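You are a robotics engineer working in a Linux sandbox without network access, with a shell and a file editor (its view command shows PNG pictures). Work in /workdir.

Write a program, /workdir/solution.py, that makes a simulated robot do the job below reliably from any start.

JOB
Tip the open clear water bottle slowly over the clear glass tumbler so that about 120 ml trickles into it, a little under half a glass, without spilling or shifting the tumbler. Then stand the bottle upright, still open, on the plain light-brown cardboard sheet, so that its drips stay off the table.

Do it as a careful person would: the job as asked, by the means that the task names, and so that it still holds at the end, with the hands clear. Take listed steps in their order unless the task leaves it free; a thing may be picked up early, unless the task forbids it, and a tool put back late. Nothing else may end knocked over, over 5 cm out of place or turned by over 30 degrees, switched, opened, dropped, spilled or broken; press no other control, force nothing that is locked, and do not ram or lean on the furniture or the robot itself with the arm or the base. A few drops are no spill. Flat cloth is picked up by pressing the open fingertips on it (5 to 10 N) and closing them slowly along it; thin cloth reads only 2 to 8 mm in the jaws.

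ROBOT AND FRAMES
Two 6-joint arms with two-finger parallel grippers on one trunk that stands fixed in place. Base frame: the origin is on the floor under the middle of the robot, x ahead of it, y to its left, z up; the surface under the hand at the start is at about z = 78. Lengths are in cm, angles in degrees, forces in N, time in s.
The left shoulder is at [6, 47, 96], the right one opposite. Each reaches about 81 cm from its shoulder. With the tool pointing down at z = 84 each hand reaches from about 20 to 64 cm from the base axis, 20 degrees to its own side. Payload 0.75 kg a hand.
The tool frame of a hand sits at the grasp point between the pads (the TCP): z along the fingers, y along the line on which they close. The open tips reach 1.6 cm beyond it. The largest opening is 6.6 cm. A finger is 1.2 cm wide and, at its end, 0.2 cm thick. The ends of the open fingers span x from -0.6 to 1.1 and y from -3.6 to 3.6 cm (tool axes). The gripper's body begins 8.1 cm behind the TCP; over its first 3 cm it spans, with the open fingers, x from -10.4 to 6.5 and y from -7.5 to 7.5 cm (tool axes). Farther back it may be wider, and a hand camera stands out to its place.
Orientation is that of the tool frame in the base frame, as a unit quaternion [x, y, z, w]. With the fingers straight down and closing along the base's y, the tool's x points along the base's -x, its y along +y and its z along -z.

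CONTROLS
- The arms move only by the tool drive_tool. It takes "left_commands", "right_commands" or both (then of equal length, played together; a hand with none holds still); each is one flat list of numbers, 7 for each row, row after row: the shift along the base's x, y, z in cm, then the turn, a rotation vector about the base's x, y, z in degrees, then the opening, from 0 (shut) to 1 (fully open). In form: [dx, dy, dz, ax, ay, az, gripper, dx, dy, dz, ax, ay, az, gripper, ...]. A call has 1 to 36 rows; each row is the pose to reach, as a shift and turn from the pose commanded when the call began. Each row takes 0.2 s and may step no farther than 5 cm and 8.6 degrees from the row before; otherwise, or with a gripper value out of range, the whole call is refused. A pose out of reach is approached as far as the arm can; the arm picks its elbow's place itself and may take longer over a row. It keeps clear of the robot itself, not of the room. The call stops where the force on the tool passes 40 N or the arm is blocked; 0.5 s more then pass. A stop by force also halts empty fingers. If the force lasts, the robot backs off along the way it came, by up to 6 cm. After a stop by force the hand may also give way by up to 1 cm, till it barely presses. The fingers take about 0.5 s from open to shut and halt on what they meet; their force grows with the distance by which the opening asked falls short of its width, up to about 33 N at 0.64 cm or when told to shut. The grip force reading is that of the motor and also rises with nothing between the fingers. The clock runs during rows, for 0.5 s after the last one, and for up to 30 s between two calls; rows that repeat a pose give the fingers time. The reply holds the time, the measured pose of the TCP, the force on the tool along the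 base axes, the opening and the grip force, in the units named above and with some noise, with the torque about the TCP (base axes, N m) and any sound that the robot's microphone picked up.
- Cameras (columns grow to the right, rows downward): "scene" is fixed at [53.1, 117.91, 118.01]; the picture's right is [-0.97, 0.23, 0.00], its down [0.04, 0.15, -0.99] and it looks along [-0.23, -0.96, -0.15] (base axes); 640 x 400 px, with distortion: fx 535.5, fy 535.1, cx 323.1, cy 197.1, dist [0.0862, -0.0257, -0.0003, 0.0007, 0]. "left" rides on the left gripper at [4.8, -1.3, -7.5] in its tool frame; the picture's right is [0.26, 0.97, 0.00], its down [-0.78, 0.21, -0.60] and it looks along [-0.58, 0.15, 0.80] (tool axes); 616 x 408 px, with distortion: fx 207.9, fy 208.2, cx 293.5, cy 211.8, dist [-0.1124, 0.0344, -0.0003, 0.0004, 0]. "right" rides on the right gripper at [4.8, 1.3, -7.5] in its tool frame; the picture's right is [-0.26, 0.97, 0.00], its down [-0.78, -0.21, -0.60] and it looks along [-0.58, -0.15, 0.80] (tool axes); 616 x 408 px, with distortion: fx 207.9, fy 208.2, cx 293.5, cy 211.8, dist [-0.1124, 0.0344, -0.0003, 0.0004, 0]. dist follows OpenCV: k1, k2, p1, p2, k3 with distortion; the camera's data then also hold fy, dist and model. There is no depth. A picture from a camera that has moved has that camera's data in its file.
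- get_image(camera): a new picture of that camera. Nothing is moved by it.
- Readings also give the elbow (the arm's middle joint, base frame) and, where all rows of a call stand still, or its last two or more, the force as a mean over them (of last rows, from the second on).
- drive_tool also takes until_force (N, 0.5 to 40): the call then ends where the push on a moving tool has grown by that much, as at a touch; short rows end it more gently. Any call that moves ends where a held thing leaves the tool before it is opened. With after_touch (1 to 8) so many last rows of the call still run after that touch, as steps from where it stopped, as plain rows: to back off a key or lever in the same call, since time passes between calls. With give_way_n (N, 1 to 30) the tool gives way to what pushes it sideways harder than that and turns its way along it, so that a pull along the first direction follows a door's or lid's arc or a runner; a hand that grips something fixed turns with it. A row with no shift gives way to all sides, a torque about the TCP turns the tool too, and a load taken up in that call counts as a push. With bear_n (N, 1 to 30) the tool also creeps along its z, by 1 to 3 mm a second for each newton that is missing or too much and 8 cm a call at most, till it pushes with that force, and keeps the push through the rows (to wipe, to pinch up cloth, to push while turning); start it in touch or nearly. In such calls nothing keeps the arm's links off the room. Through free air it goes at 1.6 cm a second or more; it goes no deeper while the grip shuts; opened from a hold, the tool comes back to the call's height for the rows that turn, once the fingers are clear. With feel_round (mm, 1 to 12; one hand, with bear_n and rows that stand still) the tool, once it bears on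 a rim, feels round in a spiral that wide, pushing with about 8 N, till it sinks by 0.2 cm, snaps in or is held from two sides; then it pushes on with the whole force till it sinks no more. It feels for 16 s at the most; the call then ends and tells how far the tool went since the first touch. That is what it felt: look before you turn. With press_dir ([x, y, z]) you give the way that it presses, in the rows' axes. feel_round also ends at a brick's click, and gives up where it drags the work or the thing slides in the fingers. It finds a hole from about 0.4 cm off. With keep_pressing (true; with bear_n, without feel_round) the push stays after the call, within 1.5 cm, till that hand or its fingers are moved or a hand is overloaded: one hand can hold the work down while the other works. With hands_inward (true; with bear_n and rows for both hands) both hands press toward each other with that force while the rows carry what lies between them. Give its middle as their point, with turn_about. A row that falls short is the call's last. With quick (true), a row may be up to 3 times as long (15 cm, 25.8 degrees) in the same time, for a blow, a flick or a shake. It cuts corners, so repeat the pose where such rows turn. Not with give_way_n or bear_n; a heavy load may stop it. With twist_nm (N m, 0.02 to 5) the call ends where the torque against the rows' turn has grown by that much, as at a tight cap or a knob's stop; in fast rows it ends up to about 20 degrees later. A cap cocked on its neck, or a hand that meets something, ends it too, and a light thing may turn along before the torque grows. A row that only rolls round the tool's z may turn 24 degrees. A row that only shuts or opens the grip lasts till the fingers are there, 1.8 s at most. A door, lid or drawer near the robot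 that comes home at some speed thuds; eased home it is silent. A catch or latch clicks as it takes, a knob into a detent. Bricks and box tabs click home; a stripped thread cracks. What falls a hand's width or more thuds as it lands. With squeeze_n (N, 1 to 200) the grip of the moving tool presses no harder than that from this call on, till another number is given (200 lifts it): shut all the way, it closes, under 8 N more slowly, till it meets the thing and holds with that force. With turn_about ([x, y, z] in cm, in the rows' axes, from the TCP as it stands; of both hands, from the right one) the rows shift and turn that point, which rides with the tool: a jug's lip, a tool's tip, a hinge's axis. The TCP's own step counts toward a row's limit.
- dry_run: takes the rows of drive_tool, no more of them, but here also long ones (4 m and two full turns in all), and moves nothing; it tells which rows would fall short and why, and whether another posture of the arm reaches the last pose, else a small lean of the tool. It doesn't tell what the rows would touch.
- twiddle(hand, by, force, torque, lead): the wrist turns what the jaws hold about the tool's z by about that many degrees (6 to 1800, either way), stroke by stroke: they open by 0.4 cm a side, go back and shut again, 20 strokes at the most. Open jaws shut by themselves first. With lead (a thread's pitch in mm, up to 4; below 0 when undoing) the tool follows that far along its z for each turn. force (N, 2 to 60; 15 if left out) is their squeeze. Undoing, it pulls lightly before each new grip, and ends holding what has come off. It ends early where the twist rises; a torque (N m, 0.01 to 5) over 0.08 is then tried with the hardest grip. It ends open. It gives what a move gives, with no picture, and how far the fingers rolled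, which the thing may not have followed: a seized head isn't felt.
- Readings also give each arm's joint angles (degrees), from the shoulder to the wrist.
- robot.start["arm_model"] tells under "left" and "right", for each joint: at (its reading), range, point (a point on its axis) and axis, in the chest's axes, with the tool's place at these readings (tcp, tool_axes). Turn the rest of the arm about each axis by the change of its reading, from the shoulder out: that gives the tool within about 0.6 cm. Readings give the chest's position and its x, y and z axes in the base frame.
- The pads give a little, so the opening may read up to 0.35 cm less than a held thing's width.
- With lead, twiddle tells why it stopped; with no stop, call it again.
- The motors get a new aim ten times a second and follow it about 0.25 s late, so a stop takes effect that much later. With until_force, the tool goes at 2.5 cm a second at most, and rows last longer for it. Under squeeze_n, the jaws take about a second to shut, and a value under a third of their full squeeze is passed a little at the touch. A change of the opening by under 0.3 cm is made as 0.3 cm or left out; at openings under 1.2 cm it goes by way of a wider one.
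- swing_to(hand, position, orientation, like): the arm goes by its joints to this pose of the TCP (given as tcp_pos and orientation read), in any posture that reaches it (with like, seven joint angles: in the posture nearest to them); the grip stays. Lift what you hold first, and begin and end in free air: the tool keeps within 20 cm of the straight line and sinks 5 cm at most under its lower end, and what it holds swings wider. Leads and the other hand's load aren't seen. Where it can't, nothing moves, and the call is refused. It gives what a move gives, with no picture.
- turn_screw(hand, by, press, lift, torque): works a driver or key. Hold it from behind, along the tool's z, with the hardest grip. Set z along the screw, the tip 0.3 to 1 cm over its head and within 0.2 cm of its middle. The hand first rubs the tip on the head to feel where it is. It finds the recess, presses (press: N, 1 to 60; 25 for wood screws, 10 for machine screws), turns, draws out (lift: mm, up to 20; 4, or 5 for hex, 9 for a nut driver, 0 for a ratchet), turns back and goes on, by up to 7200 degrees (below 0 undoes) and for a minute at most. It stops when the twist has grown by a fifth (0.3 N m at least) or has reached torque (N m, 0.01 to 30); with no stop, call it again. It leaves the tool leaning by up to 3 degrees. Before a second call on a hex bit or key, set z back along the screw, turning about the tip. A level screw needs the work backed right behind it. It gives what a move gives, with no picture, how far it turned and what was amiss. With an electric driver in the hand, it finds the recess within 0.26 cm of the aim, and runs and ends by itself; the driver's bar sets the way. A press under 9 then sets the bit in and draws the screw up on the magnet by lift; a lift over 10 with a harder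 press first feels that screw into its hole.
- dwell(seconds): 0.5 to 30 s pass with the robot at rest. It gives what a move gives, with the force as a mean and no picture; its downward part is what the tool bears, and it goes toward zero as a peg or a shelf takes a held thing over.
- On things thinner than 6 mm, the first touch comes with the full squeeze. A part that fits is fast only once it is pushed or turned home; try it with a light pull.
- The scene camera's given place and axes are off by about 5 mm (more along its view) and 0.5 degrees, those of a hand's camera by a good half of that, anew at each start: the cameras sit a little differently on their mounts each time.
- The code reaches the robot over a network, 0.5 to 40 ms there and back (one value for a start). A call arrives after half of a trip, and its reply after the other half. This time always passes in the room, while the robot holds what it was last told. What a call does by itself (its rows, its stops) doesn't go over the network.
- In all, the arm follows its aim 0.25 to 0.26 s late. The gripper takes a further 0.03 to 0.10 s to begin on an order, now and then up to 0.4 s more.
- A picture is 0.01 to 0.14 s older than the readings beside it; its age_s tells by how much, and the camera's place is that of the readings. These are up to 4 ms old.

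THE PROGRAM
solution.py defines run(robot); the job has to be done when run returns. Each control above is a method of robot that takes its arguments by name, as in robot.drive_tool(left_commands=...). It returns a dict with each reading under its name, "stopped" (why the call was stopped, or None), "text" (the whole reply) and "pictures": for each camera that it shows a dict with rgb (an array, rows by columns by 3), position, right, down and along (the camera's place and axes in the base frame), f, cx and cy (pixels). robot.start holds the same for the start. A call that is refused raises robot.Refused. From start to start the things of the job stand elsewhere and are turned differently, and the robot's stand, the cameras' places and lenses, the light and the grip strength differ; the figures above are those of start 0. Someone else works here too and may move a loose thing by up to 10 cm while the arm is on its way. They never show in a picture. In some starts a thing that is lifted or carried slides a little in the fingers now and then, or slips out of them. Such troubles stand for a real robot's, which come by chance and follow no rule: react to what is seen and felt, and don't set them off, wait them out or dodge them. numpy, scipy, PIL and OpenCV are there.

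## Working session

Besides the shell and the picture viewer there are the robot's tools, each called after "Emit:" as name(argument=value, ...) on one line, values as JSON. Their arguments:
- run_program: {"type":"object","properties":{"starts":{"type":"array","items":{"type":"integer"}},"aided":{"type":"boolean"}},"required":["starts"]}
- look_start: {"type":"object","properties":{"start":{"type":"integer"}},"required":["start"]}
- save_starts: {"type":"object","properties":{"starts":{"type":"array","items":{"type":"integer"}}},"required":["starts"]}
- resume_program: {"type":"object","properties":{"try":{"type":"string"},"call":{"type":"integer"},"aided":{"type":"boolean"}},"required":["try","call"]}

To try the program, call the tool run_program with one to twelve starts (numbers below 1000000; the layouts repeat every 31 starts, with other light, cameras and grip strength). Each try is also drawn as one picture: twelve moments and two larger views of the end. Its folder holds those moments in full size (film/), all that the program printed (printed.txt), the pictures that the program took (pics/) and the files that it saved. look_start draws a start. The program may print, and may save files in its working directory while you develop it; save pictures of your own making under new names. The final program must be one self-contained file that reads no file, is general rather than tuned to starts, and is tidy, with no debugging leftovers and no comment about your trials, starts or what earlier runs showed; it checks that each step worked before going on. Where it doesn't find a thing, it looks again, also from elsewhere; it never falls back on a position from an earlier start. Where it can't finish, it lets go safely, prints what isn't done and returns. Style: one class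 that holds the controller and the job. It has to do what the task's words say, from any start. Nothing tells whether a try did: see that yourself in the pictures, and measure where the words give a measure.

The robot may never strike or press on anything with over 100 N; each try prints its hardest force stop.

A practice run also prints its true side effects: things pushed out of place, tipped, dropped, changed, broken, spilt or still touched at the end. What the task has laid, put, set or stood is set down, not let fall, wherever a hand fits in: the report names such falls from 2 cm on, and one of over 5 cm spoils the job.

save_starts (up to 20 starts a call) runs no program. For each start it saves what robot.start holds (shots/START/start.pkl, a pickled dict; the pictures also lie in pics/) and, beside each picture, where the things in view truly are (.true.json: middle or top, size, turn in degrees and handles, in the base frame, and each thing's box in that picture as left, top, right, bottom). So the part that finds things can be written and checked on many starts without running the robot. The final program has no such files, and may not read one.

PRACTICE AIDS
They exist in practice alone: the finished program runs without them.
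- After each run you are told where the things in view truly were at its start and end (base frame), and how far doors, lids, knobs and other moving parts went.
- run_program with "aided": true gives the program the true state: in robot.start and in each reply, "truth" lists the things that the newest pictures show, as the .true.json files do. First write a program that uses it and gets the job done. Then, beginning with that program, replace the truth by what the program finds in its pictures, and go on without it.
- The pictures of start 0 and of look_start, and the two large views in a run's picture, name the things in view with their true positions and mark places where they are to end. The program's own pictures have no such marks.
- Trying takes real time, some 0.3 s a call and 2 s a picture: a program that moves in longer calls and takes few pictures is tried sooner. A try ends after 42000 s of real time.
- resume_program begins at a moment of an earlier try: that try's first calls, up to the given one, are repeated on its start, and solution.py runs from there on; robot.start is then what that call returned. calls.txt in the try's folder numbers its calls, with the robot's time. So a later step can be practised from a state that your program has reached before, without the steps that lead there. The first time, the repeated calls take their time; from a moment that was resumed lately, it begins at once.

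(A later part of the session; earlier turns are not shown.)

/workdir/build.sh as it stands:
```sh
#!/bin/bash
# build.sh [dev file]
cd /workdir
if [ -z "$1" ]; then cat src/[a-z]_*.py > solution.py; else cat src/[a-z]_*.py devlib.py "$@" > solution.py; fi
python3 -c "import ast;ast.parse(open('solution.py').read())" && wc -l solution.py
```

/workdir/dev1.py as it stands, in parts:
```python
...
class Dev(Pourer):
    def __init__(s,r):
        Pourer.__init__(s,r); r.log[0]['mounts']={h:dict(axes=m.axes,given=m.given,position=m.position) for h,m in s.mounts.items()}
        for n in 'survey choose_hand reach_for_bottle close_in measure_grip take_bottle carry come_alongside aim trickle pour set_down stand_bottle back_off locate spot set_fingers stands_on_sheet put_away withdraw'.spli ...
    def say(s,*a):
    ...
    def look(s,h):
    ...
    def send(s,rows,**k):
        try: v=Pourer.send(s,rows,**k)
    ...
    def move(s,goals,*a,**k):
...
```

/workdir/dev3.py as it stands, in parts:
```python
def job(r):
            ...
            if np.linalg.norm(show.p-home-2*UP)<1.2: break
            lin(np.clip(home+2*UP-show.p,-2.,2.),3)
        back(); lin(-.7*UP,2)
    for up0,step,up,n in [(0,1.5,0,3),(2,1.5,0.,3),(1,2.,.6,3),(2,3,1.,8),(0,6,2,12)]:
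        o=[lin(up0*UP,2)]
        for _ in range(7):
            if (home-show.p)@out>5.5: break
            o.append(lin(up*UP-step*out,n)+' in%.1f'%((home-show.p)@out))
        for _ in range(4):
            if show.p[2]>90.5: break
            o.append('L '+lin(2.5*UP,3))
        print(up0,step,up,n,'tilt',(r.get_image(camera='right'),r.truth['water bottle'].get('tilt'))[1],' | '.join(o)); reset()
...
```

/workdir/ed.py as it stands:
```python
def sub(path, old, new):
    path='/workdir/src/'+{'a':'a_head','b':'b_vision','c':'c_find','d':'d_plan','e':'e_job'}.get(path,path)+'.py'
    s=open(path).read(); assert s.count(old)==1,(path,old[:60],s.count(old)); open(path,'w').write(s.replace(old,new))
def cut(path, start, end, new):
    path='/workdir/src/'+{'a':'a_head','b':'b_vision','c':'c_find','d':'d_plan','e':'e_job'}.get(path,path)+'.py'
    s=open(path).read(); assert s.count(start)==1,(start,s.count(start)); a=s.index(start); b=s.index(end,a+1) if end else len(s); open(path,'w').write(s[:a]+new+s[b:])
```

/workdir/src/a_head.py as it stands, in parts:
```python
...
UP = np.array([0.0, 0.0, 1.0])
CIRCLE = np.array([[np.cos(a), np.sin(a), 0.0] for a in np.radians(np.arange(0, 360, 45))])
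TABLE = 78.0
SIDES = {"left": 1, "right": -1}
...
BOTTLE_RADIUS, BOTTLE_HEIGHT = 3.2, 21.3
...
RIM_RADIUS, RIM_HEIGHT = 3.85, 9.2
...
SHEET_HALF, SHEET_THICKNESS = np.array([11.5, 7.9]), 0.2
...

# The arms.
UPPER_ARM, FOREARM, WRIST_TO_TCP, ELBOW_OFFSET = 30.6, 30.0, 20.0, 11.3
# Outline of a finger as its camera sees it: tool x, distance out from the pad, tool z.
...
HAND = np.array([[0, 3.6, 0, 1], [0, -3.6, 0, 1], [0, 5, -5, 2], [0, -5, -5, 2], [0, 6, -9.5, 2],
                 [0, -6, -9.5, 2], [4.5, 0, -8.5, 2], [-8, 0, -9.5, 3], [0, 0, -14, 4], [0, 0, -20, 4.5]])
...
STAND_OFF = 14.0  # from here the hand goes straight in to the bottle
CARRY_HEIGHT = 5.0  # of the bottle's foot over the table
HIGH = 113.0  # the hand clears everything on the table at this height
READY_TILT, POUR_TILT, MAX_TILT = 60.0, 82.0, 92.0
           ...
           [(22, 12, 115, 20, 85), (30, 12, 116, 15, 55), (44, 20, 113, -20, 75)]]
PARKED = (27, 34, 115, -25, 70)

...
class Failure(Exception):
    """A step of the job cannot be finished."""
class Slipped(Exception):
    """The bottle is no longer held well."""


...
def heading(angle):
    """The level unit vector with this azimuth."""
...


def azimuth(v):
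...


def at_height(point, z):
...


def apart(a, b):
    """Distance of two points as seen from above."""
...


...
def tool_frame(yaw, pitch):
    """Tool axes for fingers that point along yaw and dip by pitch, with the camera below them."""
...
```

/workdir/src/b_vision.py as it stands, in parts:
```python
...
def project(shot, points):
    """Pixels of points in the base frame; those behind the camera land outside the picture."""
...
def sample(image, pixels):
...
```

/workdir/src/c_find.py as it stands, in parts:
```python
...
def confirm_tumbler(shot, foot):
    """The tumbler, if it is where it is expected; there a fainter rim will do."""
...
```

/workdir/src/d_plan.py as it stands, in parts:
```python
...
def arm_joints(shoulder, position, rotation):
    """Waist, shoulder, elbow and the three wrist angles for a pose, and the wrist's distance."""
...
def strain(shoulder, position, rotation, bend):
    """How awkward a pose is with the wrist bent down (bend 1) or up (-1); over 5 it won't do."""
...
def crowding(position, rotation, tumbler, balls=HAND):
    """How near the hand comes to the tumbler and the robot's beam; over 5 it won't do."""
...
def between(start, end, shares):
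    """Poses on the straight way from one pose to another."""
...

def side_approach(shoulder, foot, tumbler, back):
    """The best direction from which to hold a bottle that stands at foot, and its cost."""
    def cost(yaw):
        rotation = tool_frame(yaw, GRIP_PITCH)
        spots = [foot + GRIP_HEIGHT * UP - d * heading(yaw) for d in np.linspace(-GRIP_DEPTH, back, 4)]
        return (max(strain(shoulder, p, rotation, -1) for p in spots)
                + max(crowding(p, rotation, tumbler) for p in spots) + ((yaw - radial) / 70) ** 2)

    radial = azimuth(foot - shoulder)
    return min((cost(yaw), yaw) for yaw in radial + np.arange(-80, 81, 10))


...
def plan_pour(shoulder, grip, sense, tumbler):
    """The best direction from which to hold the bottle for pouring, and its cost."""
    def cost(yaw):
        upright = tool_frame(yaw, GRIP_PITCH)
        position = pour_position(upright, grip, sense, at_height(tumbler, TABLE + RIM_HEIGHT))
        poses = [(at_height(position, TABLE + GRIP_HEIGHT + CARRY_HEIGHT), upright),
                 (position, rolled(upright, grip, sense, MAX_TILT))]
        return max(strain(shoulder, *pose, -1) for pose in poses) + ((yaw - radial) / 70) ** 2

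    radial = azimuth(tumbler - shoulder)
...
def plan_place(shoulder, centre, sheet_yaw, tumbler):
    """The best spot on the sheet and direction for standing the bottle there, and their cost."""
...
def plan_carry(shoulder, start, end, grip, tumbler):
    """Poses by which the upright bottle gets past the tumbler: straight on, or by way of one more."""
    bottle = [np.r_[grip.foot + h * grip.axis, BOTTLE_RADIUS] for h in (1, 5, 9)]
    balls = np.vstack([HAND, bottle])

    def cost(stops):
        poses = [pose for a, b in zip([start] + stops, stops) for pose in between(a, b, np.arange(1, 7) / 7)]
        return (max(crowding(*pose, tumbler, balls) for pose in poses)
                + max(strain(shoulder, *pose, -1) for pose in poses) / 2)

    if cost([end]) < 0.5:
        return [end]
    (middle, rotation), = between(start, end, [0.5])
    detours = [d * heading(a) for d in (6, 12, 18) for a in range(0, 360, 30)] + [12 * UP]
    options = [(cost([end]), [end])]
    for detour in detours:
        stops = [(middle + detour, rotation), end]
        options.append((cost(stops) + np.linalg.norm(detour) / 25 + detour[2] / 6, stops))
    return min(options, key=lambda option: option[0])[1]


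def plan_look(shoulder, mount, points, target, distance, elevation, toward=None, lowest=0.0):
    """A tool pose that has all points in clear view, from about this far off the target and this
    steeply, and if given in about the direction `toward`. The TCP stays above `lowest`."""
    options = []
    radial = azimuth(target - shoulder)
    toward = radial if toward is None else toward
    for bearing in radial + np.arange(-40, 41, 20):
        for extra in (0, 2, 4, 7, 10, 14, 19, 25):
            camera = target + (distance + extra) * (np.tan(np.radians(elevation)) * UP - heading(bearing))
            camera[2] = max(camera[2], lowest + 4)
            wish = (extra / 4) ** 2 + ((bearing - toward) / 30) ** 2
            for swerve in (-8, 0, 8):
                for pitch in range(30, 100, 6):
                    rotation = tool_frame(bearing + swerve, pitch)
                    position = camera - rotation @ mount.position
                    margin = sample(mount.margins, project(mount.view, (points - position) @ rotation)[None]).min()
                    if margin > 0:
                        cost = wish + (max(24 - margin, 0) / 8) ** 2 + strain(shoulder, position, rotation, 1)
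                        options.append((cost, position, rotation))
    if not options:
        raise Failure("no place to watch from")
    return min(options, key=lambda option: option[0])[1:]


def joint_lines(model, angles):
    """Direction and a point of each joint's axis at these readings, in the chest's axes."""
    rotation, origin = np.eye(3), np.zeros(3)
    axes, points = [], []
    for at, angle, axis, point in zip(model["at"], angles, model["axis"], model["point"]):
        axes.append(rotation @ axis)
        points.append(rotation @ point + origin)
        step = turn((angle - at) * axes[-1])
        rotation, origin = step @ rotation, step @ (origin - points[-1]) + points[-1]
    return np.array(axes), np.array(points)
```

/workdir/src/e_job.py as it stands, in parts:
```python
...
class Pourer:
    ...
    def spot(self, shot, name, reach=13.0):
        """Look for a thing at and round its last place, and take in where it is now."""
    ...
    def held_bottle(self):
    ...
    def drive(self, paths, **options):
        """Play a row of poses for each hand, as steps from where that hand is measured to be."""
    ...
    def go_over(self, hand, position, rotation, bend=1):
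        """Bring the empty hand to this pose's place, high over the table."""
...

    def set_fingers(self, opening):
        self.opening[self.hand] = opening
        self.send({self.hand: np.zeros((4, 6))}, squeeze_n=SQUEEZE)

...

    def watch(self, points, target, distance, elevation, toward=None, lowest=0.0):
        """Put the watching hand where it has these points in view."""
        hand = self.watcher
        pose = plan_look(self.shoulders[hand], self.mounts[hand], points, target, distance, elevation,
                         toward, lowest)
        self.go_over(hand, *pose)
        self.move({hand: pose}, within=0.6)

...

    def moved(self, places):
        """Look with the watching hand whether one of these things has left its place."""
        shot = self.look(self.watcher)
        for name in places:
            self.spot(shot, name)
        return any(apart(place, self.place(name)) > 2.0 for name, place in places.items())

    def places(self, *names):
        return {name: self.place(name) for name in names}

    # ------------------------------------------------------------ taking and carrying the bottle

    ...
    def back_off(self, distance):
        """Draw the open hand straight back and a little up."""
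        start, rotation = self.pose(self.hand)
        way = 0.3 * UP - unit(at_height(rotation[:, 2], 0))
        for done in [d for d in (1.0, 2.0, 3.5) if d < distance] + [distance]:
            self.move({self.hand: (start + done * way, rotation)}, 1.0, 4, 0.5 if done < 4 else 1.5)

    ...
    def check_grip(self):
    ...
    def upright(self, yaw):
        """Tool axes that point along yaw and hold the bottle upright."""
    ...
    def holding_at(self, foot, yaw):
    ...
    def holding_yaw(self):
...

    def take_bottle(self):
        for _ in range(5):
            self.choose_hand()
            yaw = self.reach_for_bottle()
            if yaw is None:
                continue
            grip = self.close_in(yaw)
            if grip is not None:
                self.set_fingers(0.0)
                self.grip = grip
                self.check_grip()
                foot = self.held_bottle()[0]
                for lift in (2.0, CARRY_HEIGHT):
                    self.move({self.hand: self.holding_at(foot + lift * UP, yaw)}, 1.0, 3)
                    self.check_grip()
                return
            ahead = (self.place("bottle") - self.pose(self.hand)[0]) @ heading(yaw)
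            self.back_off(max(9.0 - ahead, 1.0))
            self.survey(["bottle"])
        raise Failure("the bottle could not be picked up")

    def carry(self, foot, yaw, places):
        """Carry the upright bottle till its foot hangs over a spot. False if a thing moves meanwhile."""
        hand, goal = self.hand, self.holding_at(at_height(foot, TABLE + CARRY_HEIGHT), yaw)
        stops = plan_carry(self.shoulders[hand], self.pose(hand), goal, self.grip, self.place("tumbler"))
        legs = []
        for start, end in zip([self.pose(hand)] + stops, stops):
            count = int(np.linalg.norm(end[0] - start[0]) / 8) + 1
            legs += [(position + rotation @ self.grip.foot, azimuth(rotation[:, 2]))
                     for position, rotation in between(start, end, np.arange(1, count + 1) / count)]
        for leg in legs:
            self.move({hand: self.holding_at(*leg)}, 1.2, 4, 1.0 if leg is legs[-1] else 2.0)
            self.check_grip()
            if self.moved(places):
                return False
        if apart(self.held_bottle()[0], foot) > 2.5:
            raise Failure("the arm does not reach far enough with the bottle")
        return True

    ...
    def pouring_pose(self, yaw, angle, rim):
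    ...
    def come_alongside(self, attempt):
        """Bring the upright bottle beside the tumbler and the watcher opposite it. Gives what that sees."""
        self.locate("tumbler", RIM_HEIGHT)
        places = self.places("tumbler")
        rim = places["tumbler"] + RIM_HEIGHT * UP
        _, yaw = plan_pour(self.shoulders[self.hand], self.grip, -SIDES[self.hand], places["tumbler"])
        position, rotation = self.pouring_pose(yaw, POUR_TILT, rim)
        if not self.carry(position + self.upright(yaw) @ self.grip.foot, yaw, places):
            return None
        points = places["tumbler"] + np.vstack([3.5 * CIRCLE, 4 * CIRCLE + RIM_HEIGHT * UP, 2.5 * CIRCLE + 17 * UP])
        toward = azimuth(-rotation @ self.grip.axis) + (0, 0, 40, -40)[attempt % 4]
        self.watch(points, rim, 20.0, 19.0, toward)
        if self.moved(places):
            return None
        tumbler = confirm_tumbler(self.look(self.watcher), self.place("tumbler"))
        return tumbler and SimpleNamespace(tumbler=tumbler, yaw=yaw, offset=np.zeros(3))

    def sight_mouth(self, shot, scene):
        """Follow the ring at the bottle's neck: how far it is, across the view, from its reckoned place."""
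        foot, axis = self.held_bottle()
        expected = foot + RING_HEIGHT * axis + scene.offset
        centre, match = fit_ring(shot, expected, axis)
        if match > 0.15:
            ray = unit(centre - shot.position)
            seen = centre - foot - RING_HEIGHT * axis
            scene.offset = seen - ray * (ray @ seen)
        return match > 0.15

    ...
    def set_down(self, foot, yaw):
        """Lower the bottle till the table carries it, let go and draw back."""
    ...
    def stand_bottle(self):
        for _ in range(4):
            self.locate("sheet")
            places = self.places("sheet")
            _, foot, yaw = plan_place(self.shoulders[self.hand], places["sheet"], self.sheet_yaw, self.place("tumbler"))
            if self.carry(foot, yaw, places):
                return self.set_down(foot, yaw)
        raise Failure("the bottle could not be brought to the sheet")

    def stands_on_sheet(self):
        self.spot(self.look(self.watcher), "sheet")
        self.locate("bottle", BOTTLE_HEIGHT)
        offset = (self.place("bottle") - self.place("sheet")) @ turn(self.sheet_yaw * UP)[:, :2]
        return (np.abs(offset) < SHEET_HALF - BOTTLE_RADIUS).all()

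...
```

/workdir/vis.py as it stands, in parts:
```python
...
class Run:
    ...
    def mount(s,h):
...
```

View /workdir/view/a.png

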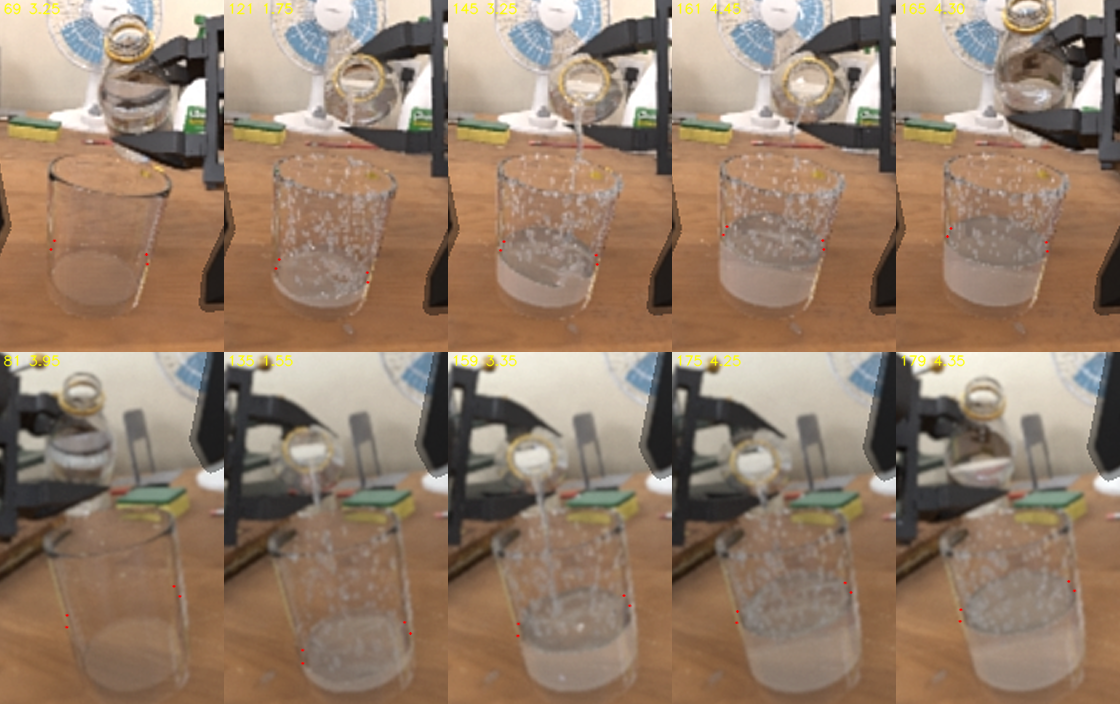

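```bash
cd /workdir && cat > e2.py <<'E'
from ed import *
sub('a',"CARRY_HEIGHT = 5.0  # of the bottle's foot over the table\n","""LIFTING_SPAN = 49.0  # with the wrist farther out than this, the shoulder may not lift the full bottle
CARRY_HEIGHT, CLEAR_HEIGHT = 5.0, 12.5  # of the bottle's foot: as a rule, and while the tumbler is out of sight
""")
sub('a',"PARKED = ","""LOOKOUTS = [(0, 20), (40, 14), (-40, 14), (0, 30), (0, 10)]  # for one thing: swerve and distance
PARKED = """)
# planning
sub('d','''def side_approach(shoulder''','''def bottle_balls(grip, heights):
    return np.array([np.r_[grip.foot + height * grip.axis, BOTTLE_RADIUS] for height in heights])


def plan_slide(shoulder, position, rotation, grip, tumbler):
    """The shift along the table that brings a far bottle near enough to be lifted."""
    balls = np.vstack([HAND, bottle_balls(grip, [5])])

    def cost(shift):
        return (max(arm_joints(shoulder, position + shift, rotation)[1] - LIFTING_SPAN, 0) ** 2
                + 2 * max(crowding(position + share * shift, rotation, tumbler, balls) for share in (0.5, 1))
                + np.linalg.norm(shift) / 2)

    inward = azimuth(shoulder - position)
    return min((length * heading(inward + swerve) for length in (0, 2, 4, 6, 8, 10) for swerve in range(-60, 61, 15)),
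               key=cost)


def side_approach(shoulder''')
sub('d','''    bottle = [np.r_[grip.foot + h * grip.axis, BOTTLE_RADIUS] for h in (1, 5, 9)]
    balls = np.vstack([HAND, bottle])
''','''    balls = np.vstack([HAND, bottle_balls(grip, (1, 5, 9))])
''')
sub('d','''        return max(strain(shoulder, *pose, -1) for pose in poses) + ((yaw - radial) / 70) ** 2
''','''        too_far = max(arm_joints(shoulder, position, upright)[1] - LIFTING_SPAN, 0)
        return max(strain(shoulder, *pose, -1) for pose in poses) + (too_far / 2.5) ** 2 + ((yaw - radial) / 70) ** 2
''')
cut('d','def plan_look(','def joint_lines','''def hidden_share(camera, points, balls):
    """The share of the points that these balls hide from the camera."""
    rays, centres = points - camera, balls[:, :3] - camera
    along = np.clip(centres @ rays.T / (rays ** 2).sum(1), 0, 1)
    misses = np.linalg.norm(centres[:, None] - along[..., None] * rays, axis=-1) - balls[:, 3:]
    return (misses.min(0) < 0).mean()


def plan_look(shoulder, mount, other_arm, points, target, distance, elevation, toward, lowest):
    """A tool pose that has the points in clear view, from about this far off the target, this steeply
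    and in the direction `toward`. The TCP stays above `lowest`, and the hand off the other arm."""
    options = []
    for bearing in azimuth(target - shoulder) + np.arange(-40, 41, 20):
        for extra in (0, 2, 4, 7, 10, 14, 19, 25):
            camera = target + (distance + extra) * (np.tan(np.radians(elevation)) * UP - heading(bearing))
            camera[2] = max(camera[2], lowest + 4)
            room = np.linalg.norm(other_arm[:, :3] - camera - 5 * heading(bearing), axis=1) - other_arm[:, 3]
            wish = ((extra / 4) ** 2 + ((bearing - toward) / 30) ** 2 + (max(12 - room.min(), 0) / 1.5) ** 2
                    + 8 * hidden_share(camera, points, other_arm))
            for swerve in (-8, 0, 8):
                for pitch in range(30, 100, 6):
                    rotation = tool_frame(bearing + swerve, pitch)
                    position = camera - rotation @ mount.position
                    margin = sample(mount.margins, project(mount.view, (points - position) @ rotation)[None]).min()
                    if margin > 0:
                        cost = wish + (max(24 - margin, 0) / 8) ** 2 + strain(shoulder, position, rotation, 1)
                        options.append((cost, position, rotation))
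    if not options:
        raise Failure("no place to watch from")
    return min(options, key=lambda option: option[0])[1:]


''')
# job
cut('e','    def watch(self','    def moved(self','''    def pouring_arm(self):
        """The pouring arm with its hand and what that holds, as balls."""
        position, rotation = self.pose(self.hand)
        corners = [self.shoulders[self.hand], self.reading[self.hand + "_elbow"],
                   position - WRIST_TO_TCP * rotation[:, 2]]
        links = np.vstack([np.linspace(start, end, 7) for start, end in zip(corners, corners[1:])])
        hand = HAND if self.grip is None else np.vstack([HAND, bottle_balls(self.grip, (3, 8, 13, 18))])
        return np.vstack([np.c_[links, np.full(len(links), 4.0)],
                          np.c_[position + hand[:, :3] @ rotation.T, hand[:, 3]]])

    def watch(self, points, target, distance, elevation, toward, lowest=0.0):
        """Put the watching hand where it has these points in view."""
        hand = self.watcher
        pose = plan_look(self.shoulders[hand], self.mounts[hand], self.pouring_arm(), points, target,
                         distance, elevation, toward, lowest)
        self.go_over(hand, *pose)
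        self.move({hand: pose}, within=2.0 if lowest else 0.8)

    def glimpse(self, name, swerve=0, distance=20):
        """Look down on a thing with the watching hand. False if it isn't seen."""
        place = self.place(name)
        points = place + np.vstack([(12 if name == "sheet" else 8) * CIRCLE, 4 * CIRCLE + TOPS[name] * UP])
        self.watch(points, place, distance, 55.0, azimuth(place - self.shoulders[self.watcher]) + swerve, HIGH)
        return self.spot(self.look(self.watcher), name)

    def locate(self, name):
        """Look for a thing from one side after another till it is seen."""
        if not any(self.glimpse(name, *lookout) for lookout in LOOKOUTS):
            raise Failure(f"the {name} was not found")

''')
sub('a','# The arms.\n','TOPS = {"bottle": BOTTLE_HEIGHT, "tumbler": RIM_HEIGHT, "sheet": SHEET_THICKNESS}\n\n# The arms.\n')
cut('e','''        shot = self.look(self.watcher)
        for name in places:''','    def places(','''        shot = self.look(self.watcher)
        for name in places:
            self.spot(shot, name)
        return self.elsewhere(places)

    def elsewhere(self, places):
        return any(apart(place, self.place(name)) > 2.0 for name, place in places.items())

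''')
sub('e','''    def set_fingers(self''','''    def take_up_slack(self):
        """Urge the hand upward till it begins to rise; else the shoulder sticks and the hand dips."""
        height = self.pose(self.hand)[0][2]
        for _ in range(5):
            self.send({self.hand: [np.r_[share * UP, 0, 0, 0] for share in (0.5, 1.0)]})
            if self.pose(self.hand)[0][2] > height + 0.3:
                break

    def set_fingers(self''')
sub('e','''        """Draw the open hand straight back and a little up."""
''','''        """Draw the open hand straight back and a little up."""
        self.take_up_slack()
''')
cut('e','''                self.check_grip()
                foot = self.held_bottle()[0]''','''            ahead = (self.place("bottle")''','''                self.check_grip()
                return self.lift()
''')
sub('e','''    def take_bottle(self):''','''    def lift(self):
        """Lift the bottle off the table; one that stands too far out is first slid nearer."""
        position, rotation = self.pose(self.hand)
        shift = plan_slide(self.shoulders[self.hand], position, rotation, self.grip, self.place("tumbler"))
        if shift.any():
            rows = int(2 * np.linalg.norm(shift))
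            self.drive({self.hand: between((position, rotation), (position + shift + 2 * UP, rotation),
                                           np.arange(1, rows + 1) / rows)})
        foot = self.held_bottle()[0]
        for height in (2.0, CARRY_HEIGHT):
            self.move({self.hand: self.holding_at(at_height(foot, TABLE + height), azimuth(rotation[:, 2]))}, 1.0, 3)
            self.check_grip()
        if self.held_bottle()[0][2] < TABLE + CARRY_HEIGHT / 2:
            raise Setback()

    def take_bottle(self):''')
cut('e','    def carry(self','        legs = []','''    def hold_at_height(self, height):
        foot = at_height(self.held_bottle()[0], TABLE + height)
        self.move({self.hand: self.holding_at(foot, self.holding_yaw())}, 1.0, 4)

    def carry(self, foot, yaw, places, height=CARRY_HEIGHT):
        """Carry the upright bottle till its foot hangs over a spot. False if a thing moves meanwhile."""
        self.hold_at_height(height)
        hand, goal = self.hand, self.holding_at(at_height(foot, TABLE + height), yaw)
        stops = plan_carry(self.shoulders[hand], self.pose(hand), goal, self.grip, self.place("tumbler"))
''')
cut('e','        self.locate("tumbler", RIM_HEIGHT)','    def sight_mouth','''        height = CARRY_HEIGHT if self.glimpse("tumbler") else CLEAR_HEIGHT
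        places = self.places("tumbler")
        rim = places["tumbler"] + RIM_HEIGHT * UP
        _, yaw = plan_pour(self.shoulders[self.hand], self.grip, -SIDES[self.hand], places["tumbler"])
        position, rotation = self.pouring_pose(yaw, POUR_TILT, rim)
        if not self.carry(position + self.upright(yaw) @ self.grip.foot, yaw, places, height):
            return None
        points = places["tumbler"] + np.vstack([3.5 * CIRCLE, 4 * CIRCLE + RIM_HEIGHT * UP, 2.5 * CIRCLE + 17 * UP])
        self.watch(points, rim, 20.0, 19.0, azimuth(-rotation @ self.grip.axis) + (0, 0, 40, -40)[attempt % 4])
        if not self.spot(self.look(self.watcher), "tumbler"):
            self.locate("tumbler")
            return None
        if self.elsewhere(places):
            return None
        self.hold_at_height(CARRY_HEIGHT)
        tumbler = confirm_tumbler(self.look(self.watcher), self.place("tumbler"))
        return tumbler and SimpleNamespace(tumbler=tumbler, yaw=yaw, offset=np.zeros(3))

''')
cut('e','''        for _ in range(4):
            self.locate("sheet")''','''        raise Failure("the bottle could not be brought''','''        self.glimpse("sheet")
        for _ in range(4):
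            places = self.places("sheet")
            _, foot, yaw = plan_place(self.shoulders[self.hand], places["sheet"], self.sheet_yaw, self.place("tumbler"))
            if self.carry(foot, yaw, places):
                self.locate("sheet")
                if not self.elsewhere(places):
                    return self.set_down(foot, yaw)
''')
sub('e','self.locate("bottle", BOTTLE_HEIGHT)','self.locate("bottle")')
for k in 'ae':
    p='/workdir/src/'+{'a':'a_head','e':'e_job'}[k]+'.py'; s=open(p).read().replace('Slipped','Setback'); open(p,'w').write(s)
sub('a','"""The bottle is no longer held well."""','"""The bottle has to be put down and taken anew."""')
s=open('/workdir/dev1.py').read().replace('Slipped','Setback').replace("back_off locate spot","back_off locate glimpse lift"); open('/workdir/dev1.py','w').write(s)
E
python3 e2.py && ./build.sh dev1.py && python3 t25.py | awk '{print}' | python3 -c "
import sys,re
for l in sys.stdin:
    a,b,c=l.split('|'); f=lambda t:[float(x) for x in t.replace('c',' ').split()[1:]]
    L,R=f(b),f(c); cl,cr=L[3]+2*L[4]+L[5],R[3]+2*R[4]+R[5]; w=L if cl<cr else R
    print(a.split()[0],'l' if cl<cr else 'r',*[int(x) for x in w[:3]],'%.0f/%.0f'%(min(cl,cr),max(cl,cr)),end='; ')
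"
```

```text
1510 solution.py
0 l 39 26 54 6/50; 1 l 48 41 54 5/29; 2 r 55 49 24 10/23; 3 r 43 48 25 3/26; 4 l 36 46 54 4/9; 5 l 51 28 48 1/304; 6 r 48 48 28 1/4; 7 r 40 47 24 2/9; 8 l 39 43 49 0/536; 9 l 53 48 49 2/200; 10 r 39 50 25 3/18; 11 r 38 49 28 2/11; 12 l 37 49 52 2/55; 13 l 37 30 54 4/8; 14 r 47 48 29 0/2; 15 r 40 49 25 2/4; 16 l 51 42 54 12/159; 17 l 35 39 53 2/18; 18 l 49 44 54 4/10; 19 l 43 27 44 5/23; 20 r 45 44 21 6/16; 21 l 33 41 54 5/8; 22 r 48 46 26 1/2; 23 l 56 29 48 4/33; 24 l 29 43 49 3/4; 25 r 45 48 31 0/0; 26 l 32 28 53 9/175; 27 r 38 50 20 7/18; 28 r 45 50 29 2/18; 29 l 28 30 51 7/145; 30 l 37 36 55 6/24; 
```

Emit:
run_program(starts=[0,1,2,3,5,9], aided=true)

```text
start 0: the program ran to its end; ended at 180 s after 236 calls; force stops 0; side effects: none; picture: runs/017_start0/film.png
truly, at the start (base frame, cm): water bottle middle [46.4, 10.1, 88.6], turned -161.0 degrees; tumbler middle [34.4, 26.2, 82.6], turned 167.0 degrees; packing board middle [36.0, -23.8, 78.1], turned -129.0 degrees
truly, at the end (base frame, cm): water bottle middle [34.5, -19.1, 88.9], turned 102.0 degrees; tumbler middle [34.4, 26.2, 82.6], turned 167.0 degrees; packing board middle [36.0, -23.8, 78.1], turned -129.0 degrees; kitchen scale tare button middle [54.4, -22.5, 79.9], slid to -0.0 (shut 0.0, open 0.2)
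truly, parts that move: middle table drawer slides from 0 (shut) to 330 (open) mm: 0 at the start, 0 to 0 on the way, 0 at the end; kitchen scale tare button slides from 0 (shut) to 2 (open) mm: -0 at the start, -0 to -0 on the way, -0 at the end; poetry book cover turns from 0 (shut) to 180 (open) degrees: -0 at the start, -0 to -0 on the way, -0 at the end; left table drawer slides from 0 (shut) to 330 (open) mm: 0 at the start, 0 to 0 on the way, 0 at the end; spray bottle trigger turns from 0 (shut) to 20 (open) degrees: -0 at the start, -0 to -0 on the way, -0 at the end; desk fan speed dial turns from 0 (shut) to 120 (open) degrees: 0 at the start, 0 to 0 on the way, 0 at the end; right table drawer slides from 0 (shut) to 330 (open) mm: 0 at the start, 0 to 0 on the way, 0 at the end; history book cover turns from 0 (shut) to 180 (open) degrees: -0 at the start, -0 to -0 on the way, -0 at the end
trickle True 113 ml, edge 119 (0.08)
Poured about 113 ml; the bottle stands on the sheet.
left t 180.2 calls 237 stops 0

start 1: the program ran to its end; ended at 193 s after 228 calls; force stops 5, the hardest at 40 N; side effects: none; picture: runs/017_start1/film.png
truly, at the start (base frame, cm): water bottle middle [50.2, -1.0, 88.6], turned -68.0 degrees; tumbler middle [51.6, 15.2, 82.6], turned 117.0 degrees; packing board middle [42.9, -23.6, 78.1], turned -68.0 degrees; kitchen scale tare button middle [59.4, -32.5, 79.9], slid to -0.0 (shut 0.0, open 0.2)
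truly, at the end (base frame, cm): water bottle middle [62.0, -2.0, 88.6], turned -87.0 degrees; tumbler middle [51.6, 15.2, 82.6], turned 117.0 degrees; packing board middle [42.9, -23.6, 78.1], turned -68.0 degrees; lid middle [68.0, -5.0, 78.6], turned -90.0 degrees; spray bottle trigger middle [86.7, -16.6, 100.5], turned to -0.0 degrees (shut 0.0, open 20.0); poetry book cover middle [68.0, 31.7, 81.1], turned to -0.0 degrees (shut 0.0, open 180.0); book middle [68.0, 31.2, 79.5], turned -90.0 degrees
truly, parts that move: kitchen scale tare button slides from 0 (shut) to 2 (open) mm: -0 at the start, -0 to -0 on the way, -0 at the end; middle table drawer slides from 0 (shut) to 330 (open) mm: 0 at the start, 0 to 0 on the way, 0 at the end; poetry book cover turns from 0 (shut) to 180 (open) degrees: -0 at the start, -0 to -0 on the way, -0 at the end; left table drawer slides from 0 (shut) to 330 (open) mm: 0 at the start, 0 to 0 on the way, 0 at the end; spray bottle trigger turns from 0 (shut) to 20 (open) degrees: -0 at the start, -0 to -0 on the way, -0 at the end; desk fan vanes turns from 0 (shut) to 180 (open) degrees: -0 at the start, -0 to -0 on the way, -0 at the end; desk fan speed dial turns from 0 (shut) to 120 (open) degrees: 0 at the start, 0 to 0 on the way, 0 at the end
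trickle False 0 ml, edge 220 (0.07)
trickle True 197 ml, edge 228 (0.06)
Not done: an arm was stopped: stopped in row 4 (left hand): the force on the tool passed its limit at 40 N (the readings are from after the stop); the commanded pose is now the measured one. About 197 ml are in the tumbler, and the bottle is not known to stand on the sheet.
left t 192.8 calls 229 stops 5

start 2: the program ran to its end; ended at 171 s after 224 calls; force stops 0; side effects: none; picture: runs/017_start2/film.png
truly, at the start (base frame, cm): water bottle middle [52.8, 8.9, 88.6], turned -109.0 degrees; tumbler middle [41.2, 11.5, 82.6], turned 71.0 degrees; packing board middle [37.1, -28.0, 78.1], turned -130.0 degrees; kitchen scale tare button middle [54.4, -27.5, 79.9], slid to -0.0 (shut 0.0, open 0.2); dust cloth middle [65.7, 62.3, 78.1], its own corners [[50.0, 76.9, 78.1], [50.9, 48.7, 78.3], [79.6, 48.6, 78.1], [78.8, 76.9, 78.1]], 100% lying open
truly, at the end (base frame, cm): water bottle middle [39.7, -24.9, 88.9], turned 169.0 degrees; tumbler middle [41.2, 11.5, 82.6], turned 71.0 degrees; packing board middle [37.1, -28.0, 78.1], turned -130.0 degrees; kitchen scale tare button middle [54.4, -27.5, 79.9], slid to -0.0 (shut 0.0, open 0.2)
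truly, parts that move: kitchen scale tare button slides from 0 (shut) to 2 (open) mm: -0 at the start, -0 to -0 on the way, -0 at the end; spray bottle trigger turns from 0 (shut) to 20 (open) degrees: -0 at the start, -0 to -0 on the way, -0 at the end; middle table drawer slides from 0 (shut) to 330 (open) mm: 0 at the start, 0 to 0 on the way, 0 at the end; poetry book cover turns from 0 (shut) to 180 (open) degrees: -0 at the start, -0 to -0 on the way, -0 at the end; desk fan speed dial turns from 0 (shut) to 120 (open) degrees: 0 at the start, 0 to 0 on the way, 0 at the end; history book cover turns from 0 (shut) to 180 (open) degrees: -0 at the start, -0 to -0 on the way, -0 at the end; ink pad lid turns from 0 (shut) to 180 (open) degrees: 180 at the start, 180 to 180 on the way, 180 at the end
trickle True 121 ml, edge 123 (0.14)
Poured about 121 ml; the bottle stands on the sheet.
right t 170.6 calls 225 stops 0

start 3: the program ran to its end; ended at 163 s after 231 calls; force stops 0; side effects: none; picture: runs/017_start3/film.png
truly, at the start (base frame, cm): water bottle middle [53.1, -6.9, 88.6], turned -53.0 degrees; tumbler middle [35.5, 8.4, 82.6], turned 32.0 degrees; packing board middle [35.7, -28.5, 78.1], turned -159.0 degrees; kitchen scale tare button middle [54.4, -32.5, 79.9], slid to -0.0 (shut 0.0, open 0.2); kitchen scale middle [63.0, -27.0, 78.9], turned -90.0 degrees; index card middle [55.5, -45.0, 78.0], turned -85.0 degrees; lid middle [63.0, -5.0, 78.6], turned -90.0 degrees; middle table drawer middle [44.8, -12.5, 65.7], slid to 0.0 (shut 0.0, open 33.0)
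truly, at the end (base frame, cm): water bottle middle [38.7, -24.8, 88.9], turned -72.0 degrees; tumbler middle [35.5, 8.4, 82.6], turned 32.0 degrees; packing board middle [35.7, -28.5, 78.1], turned -159.0 degrees; kitchen scale tare button middle [54.4, -32.5, 79.9], slid to -0.0 (shut 0.0, open 0.2)
truly, parts that move: kitchen scale tare button slides from 0 (shut) to 2 (open) mm: -0 at the start, -0 to -0 on the way, -0 at the end; middle table drawer slides from 0 (shut) to 330 (open) mm: 0 at the start, 0 to 0 on the way, 0 at the end; spray bottle trigger turns from 0 (shut) to 20 (open) degrees: -0 at the start, -0 to -0 on the way, -0 at the end; poetry book cover turns from 0 (shut) to 180 (open) degrees: -0 at the start, -0 to -0 on the way, -0 at the end; left table drawer slides from 0 (shut) to 330 (open) mm: 0 at the start, 0 to 0 on the way, 0 at the end
trickle True 117 ml, edge 127 (0.14)
Poured about 117 ml; the bottle stands on the sheet.
right t 163.5 calls 232 stops 1

start 5: the program ran to its end; ended at 277 s after 346 calls; force stops 0; side effects: none; picture: runs/017_start5/film.png
truly, at the start (base frame, cm): water bottle middle [56.5, -1.4, 88.6], turned 82.0 degrees; tumbler middle [42.6, 28.2, 82.6], turned -67.0 degrees; packing board middle [34.4, -14.3, 78.1], turned -167.0 degrees; history book cover middle [63.6, -59.4, 80.3], turned to -0.0 degrees (shut 0.0, open 180.0); book middle [63.5, -59.9, 79.1], turned -97.0 degrees; grammar book cover middle [65.9, -81.4, 80.9], turned to -0.0 degrees (shut 0.0, open 180.0); right table drawer middle [44.8, -59.5, 65.7], slid to 0.0 (shut 0.0, open 33.0); book middle [66.0, -81.8, 79.4], turned -84.0 degrees
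truly, at the end (base frame, cm): water bottle middle [33.3, -12.7, 88.9], turned 30.0 degrees; tumbler middle [42.6, 28.2, 82.6], turned -67.0 degrees; packing board middle [34.4, -14.3, 78.1], turned -167.0 degrees
truly, parts that move: history book cover turns from 0 (shut) to 180 (open) degrees: -0 at the start, -0 to -0 on the way, -0 at the end; grammar book cover turns from 0 (shut) to 180 (open) degrees: -0 at the start, -0 to -0 on the way, -0 at the end; right table drawer slides from 0 (shut) to 330 (open) mm: 0 at the start, 0 to 0 on the way, 0 at the end; kitchen scale tare button slides from 0 (shut) to 2 (open) mm: -0 at the start, -0 to -0 on the way, -0 at the end; poetry book cover turns from 0 (shut) to 180 (open) degrees: -0 at the start, -0 to -0 on the way, -0 at the end; spray bottle trigger turns from 0 (shut) to 20 (open) degrees: -0 at the start, -0 to -0 on the way, -0 at the end; middle table drawer slides from 0 (shut) to 330 (open) mm: 0 at the start, 0 to 0 on the way, 0 at the end; left table drawer slides from 0 (shut) to 330 (open) mm: 0 at the start, 0 to 0 on the way, 0 at the end
trickle True 123 ml, edge 127 (0.07)
Poured about 123 ml; the bottle stands on the sheet.
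left t 276.5 calls 347 stops 0

start 9: the program ran to its end; ended at 97 s after 93 calls; force stops 0; side effects: water tipped; spilled 254 ml or g; something was spilt; picture: runs/017_start9/film.png
truly, at the start (base frame, cm): water bottle middle [51.5, -9.1, 88.6], turned 93.0 degrees; tumbler middle [59.5, 14.4, 82.6], turned -101.0 degrees; packing board middle [32.7, -18.5, 78.1], turned 99.0 degrees; kitchen scale tare button middle [54.4, -32.5, 79.9], slid to -0.0 (shut 0.0, open 0.2); kitchen scale middle [63.0, -27.0, 78.9], turned -90.0 degrees; middle table drawer middle [44.8, -12.5, 65.7], slid to 0.0 (shut 0.0, open 33.0)
truly, at the end (base frame, cm): water bottle middle [49.4, 1.2, 81.2], turned -145.0 degrees; tumbler middle [59.5, 14.4, 82.6], turned -101.0 degrees; packing board middle [32.7, -18.5, 78.1], turned 99.0 degrees; poetry book cover middle [63.0, 31.7, 81.1], turned to -0.0 degrees (shut 0.0, open 180.0); book middle [63.0, 31.2, 79.5], turned -90.0 degrees; kitchen scale tare button middle [54.4, -32.5, 79.9], slid to -0.0 (shut 0.0, open 0.2)
truly, parts that move: kitchen scale tare button slides from 0 (shut) to 2 (open) mm: -0 at the start, -0 to -0 on the way, -0 at the end; middle table drawer slides from 0 (shut) to 330 (open) mm: 0 at the start, 0 to 0 on the way, 0 at the end; poetry book cover turns from 0 (shut) to 180 (open) degrees: -0 at the start, -0 to -0 on the way, -0 at the end; spray bottle trigger turns from 0 (shut) to 20 (open) degrees: -0 at the start, -0 to -0 on the way, -0 at the end; left table drawer slides from 0 (shut) to 330 (open) mm: 0 at the start, 0 to 0 on the way, 0 at the end; desk fan speed dial turns from 0 (shut) to 120 (open) degrees: 0 at the start, 0 to 0 on the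 way, 0 at the end
Not done: the bottle was not found. About 0 ml are in the tumbler, and the bottle is not known to stand on the sheet.
left t 96.7 calls 94 stops 0
```

```bash
cd /workdir; cat > ss.sh <<'E'
#!/bin/bash
grep -v "^\[.*\]   tilt" /workdir/runs/$1/say.txt | grep -v "spot \[\|set_fingers" | sed 's/  */ /g; s/stopped in //; s/np.float64//g' | cut -c1-${2:-150}
E
chmod +x ss.sh; ./ss.sh 017_start9 | sed -n 3,22p; echo; ./ss.sh 017_start1 | sed -n 4,60p | grep -v "measure_grip -> True"
```

```text
[26 30.5] reach_for_bottle -> -50.63685541014043 left
[37 38.2] close_in -> ok left TRUE [51.6, -9.4, 88.6] 0
[39 39.9] measure_grip -> True left gap 5.45 grip [ 0.02 0.1 -0.56] [ 0.07 -0.05 -0.31] mid [52.66 -8.76 88.59] tilt 0.5 TRUE [51.7, -9.3, 88.7] 0
[43 44.4] measure_grip -> False left gap 5.42 grip [ 0.02 0.1 -0.56] [ 0.07 -0.05 -0.31] mid [50.09 -5.61 90.47] tilt 0.6 TRUE [48.4, -5.2, 90.2] 29
[43 44.4] lift RAISED Setback 
[43 44.4] take_bottle RAISED Setback 
[66 68.9] back_off -> None left
[66 68.9] set_down -> None left
[66 68.9] put_away -> None left
[92 93.7] survey RAISED Failure the bottle was not found
[92 93.7] put_away -> None left
[93 96.7] withdraw -> None left

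[28 27.9] close_in -> ok left TRUE [50.2, -1.0, 88.6] 0
[37 35.8] lift -> None left gap 5.27 grip [ 0.01 0.16 -0.66] [-0.16 -2.25 0.73] mid [49.55 -0.38 93.71] tilt 0.3
[37 35.8] take_bottle -> None left gap 5.27 grip [ 0.01 0.16 -0.66] [-0.16 -2.25 0.73] mid [49.55 -0.38 93.71] tilt 0.3
[40 40.1] glimpse ['tumbler'] -> False left gap 5.27 grip [ 0.01 0.16 -0.66] [-0.16 -2.25 0.73] mid [49.62 -0.46 94.01] tilt 0.4
[60 53.9] carry -> True left gap 5.27 grip [-0. 0.16 -0.66] [-0.19 -2.46 0.91] mid [ 60.51 24.46 101.34] tilt 0.4
[68 62.6] come_alongside -> ok left gap 5.27 grip [-0. 0.16 -0.66] [-0.19 -2.46 0.91] mid [60.35 24.57 93.43] tilt 0.5 match [0.25 0.48 0.51]
[78 72.1] aim -> True left gap 5.29 grip [ 0.04 -0. -0.7 ] [-0.03 -2.36 0.12] mid [60.91 23.57 90.63] tilt 60.0
[108 88.2] trickle -> False left gap 5.29 grip [ 0.04 -0. -0.7 ] [-0.03 -2.36 0.12] mid [61.15 23.57 90.54] tilt 60.3 level 1.20 vol 0
[118 99.7] glimpse ['tumbler'] -> True left gap 5.27 grip [ 0.01 0.16 -0.67] [-0.17 -2.63 0.81] mid [61.86 24.19 94.2 ] tilt 0.9
[121 100.9] carry -> True left gap 5.27 grip [ 0.01 0.17 -0.67] [-0.18 -2.7 0.83] mid [60.66 24.6 93.36] tilt 0.3
[126 105.5] come_alongside -> ok left gap 5.27 grip [ 0.01 0.17 -0.67] [-0.18 -2.7 0.83] mid [60.58 24.67 93.45] tilt 0.3 match [0.21 0.48 0.5 ]
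[137 116.2] aim -> True left gap 5.29 grip [ 0.05 -0.02 -0.7 ] [-0. -2.55 0.02] mid [60.65 23.4 90.61] tilt 59.7
[178 136.2] trickle -> True left gap 5.29 grip [ 0.05 -0.02 -0.7 ] [-0. -2.55 0.02] mid [60.88 23.26 90.53] tilt 60.4 level 6.45 vol 197
[185 144.1] pour -> None left gap 5.27 grip [ 0.03 0.15 -0.68] [-0.18 -2.81 0.84] mid [61.54 23.86 94.07] tilt 0.9
[189 150.5] glimpse ['sheet'] -> True left gap 5.27 grip [ 0.03 0.15 -0.68] [-0.18 -2.81 0.84] mid [61.54 23.93 94.19] tilt 1.0
[202 161.1] STOP ['left'] row 4 (left hand): the force on the tool passed its limit at 40 N (the readings are from after the stop); the commanded pose
[204 163.5] STOP ['left'] row 4 (left hand): the force on the tool passed its limit at 40 N (the readings are from after the stop); the commanded pose
[206 166.3] STOP ['left'] row 4 (left hand): the force on the tool passed its limit at 40 N (the readings are from after the stop); the commanded pose
[208 168.8] STOP ['left'] row 4 (left hand): the force on the tool passed its limit at 40 N (the readings are from after the stop); the commanded pose
[211 172.8] STOP ['left'] row 4 (left hand): the force on the tool passed its limit at 40 N (the readings are from after the stop); the commanded pose
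[211 172.8] carry RAISED Failure an arm was stopped: row 4 (left hand): the force on the tool passed its limit at 40 N (the readings are from after th
[211 172.8] stand_bottle RAISED Failure an arm was stopped: row 4 (left hand): the force on the tool passed its limit at 40 N (the readings are from a
[215 177.8] SHORT {'left': (1.4)} ['move', 'set_down']
[226 189.4] back_off -> None left
[226 189.4] set_down -> None left
[226 189.4] put_away -> None left
[228 192.8] withdraw -> None left
```

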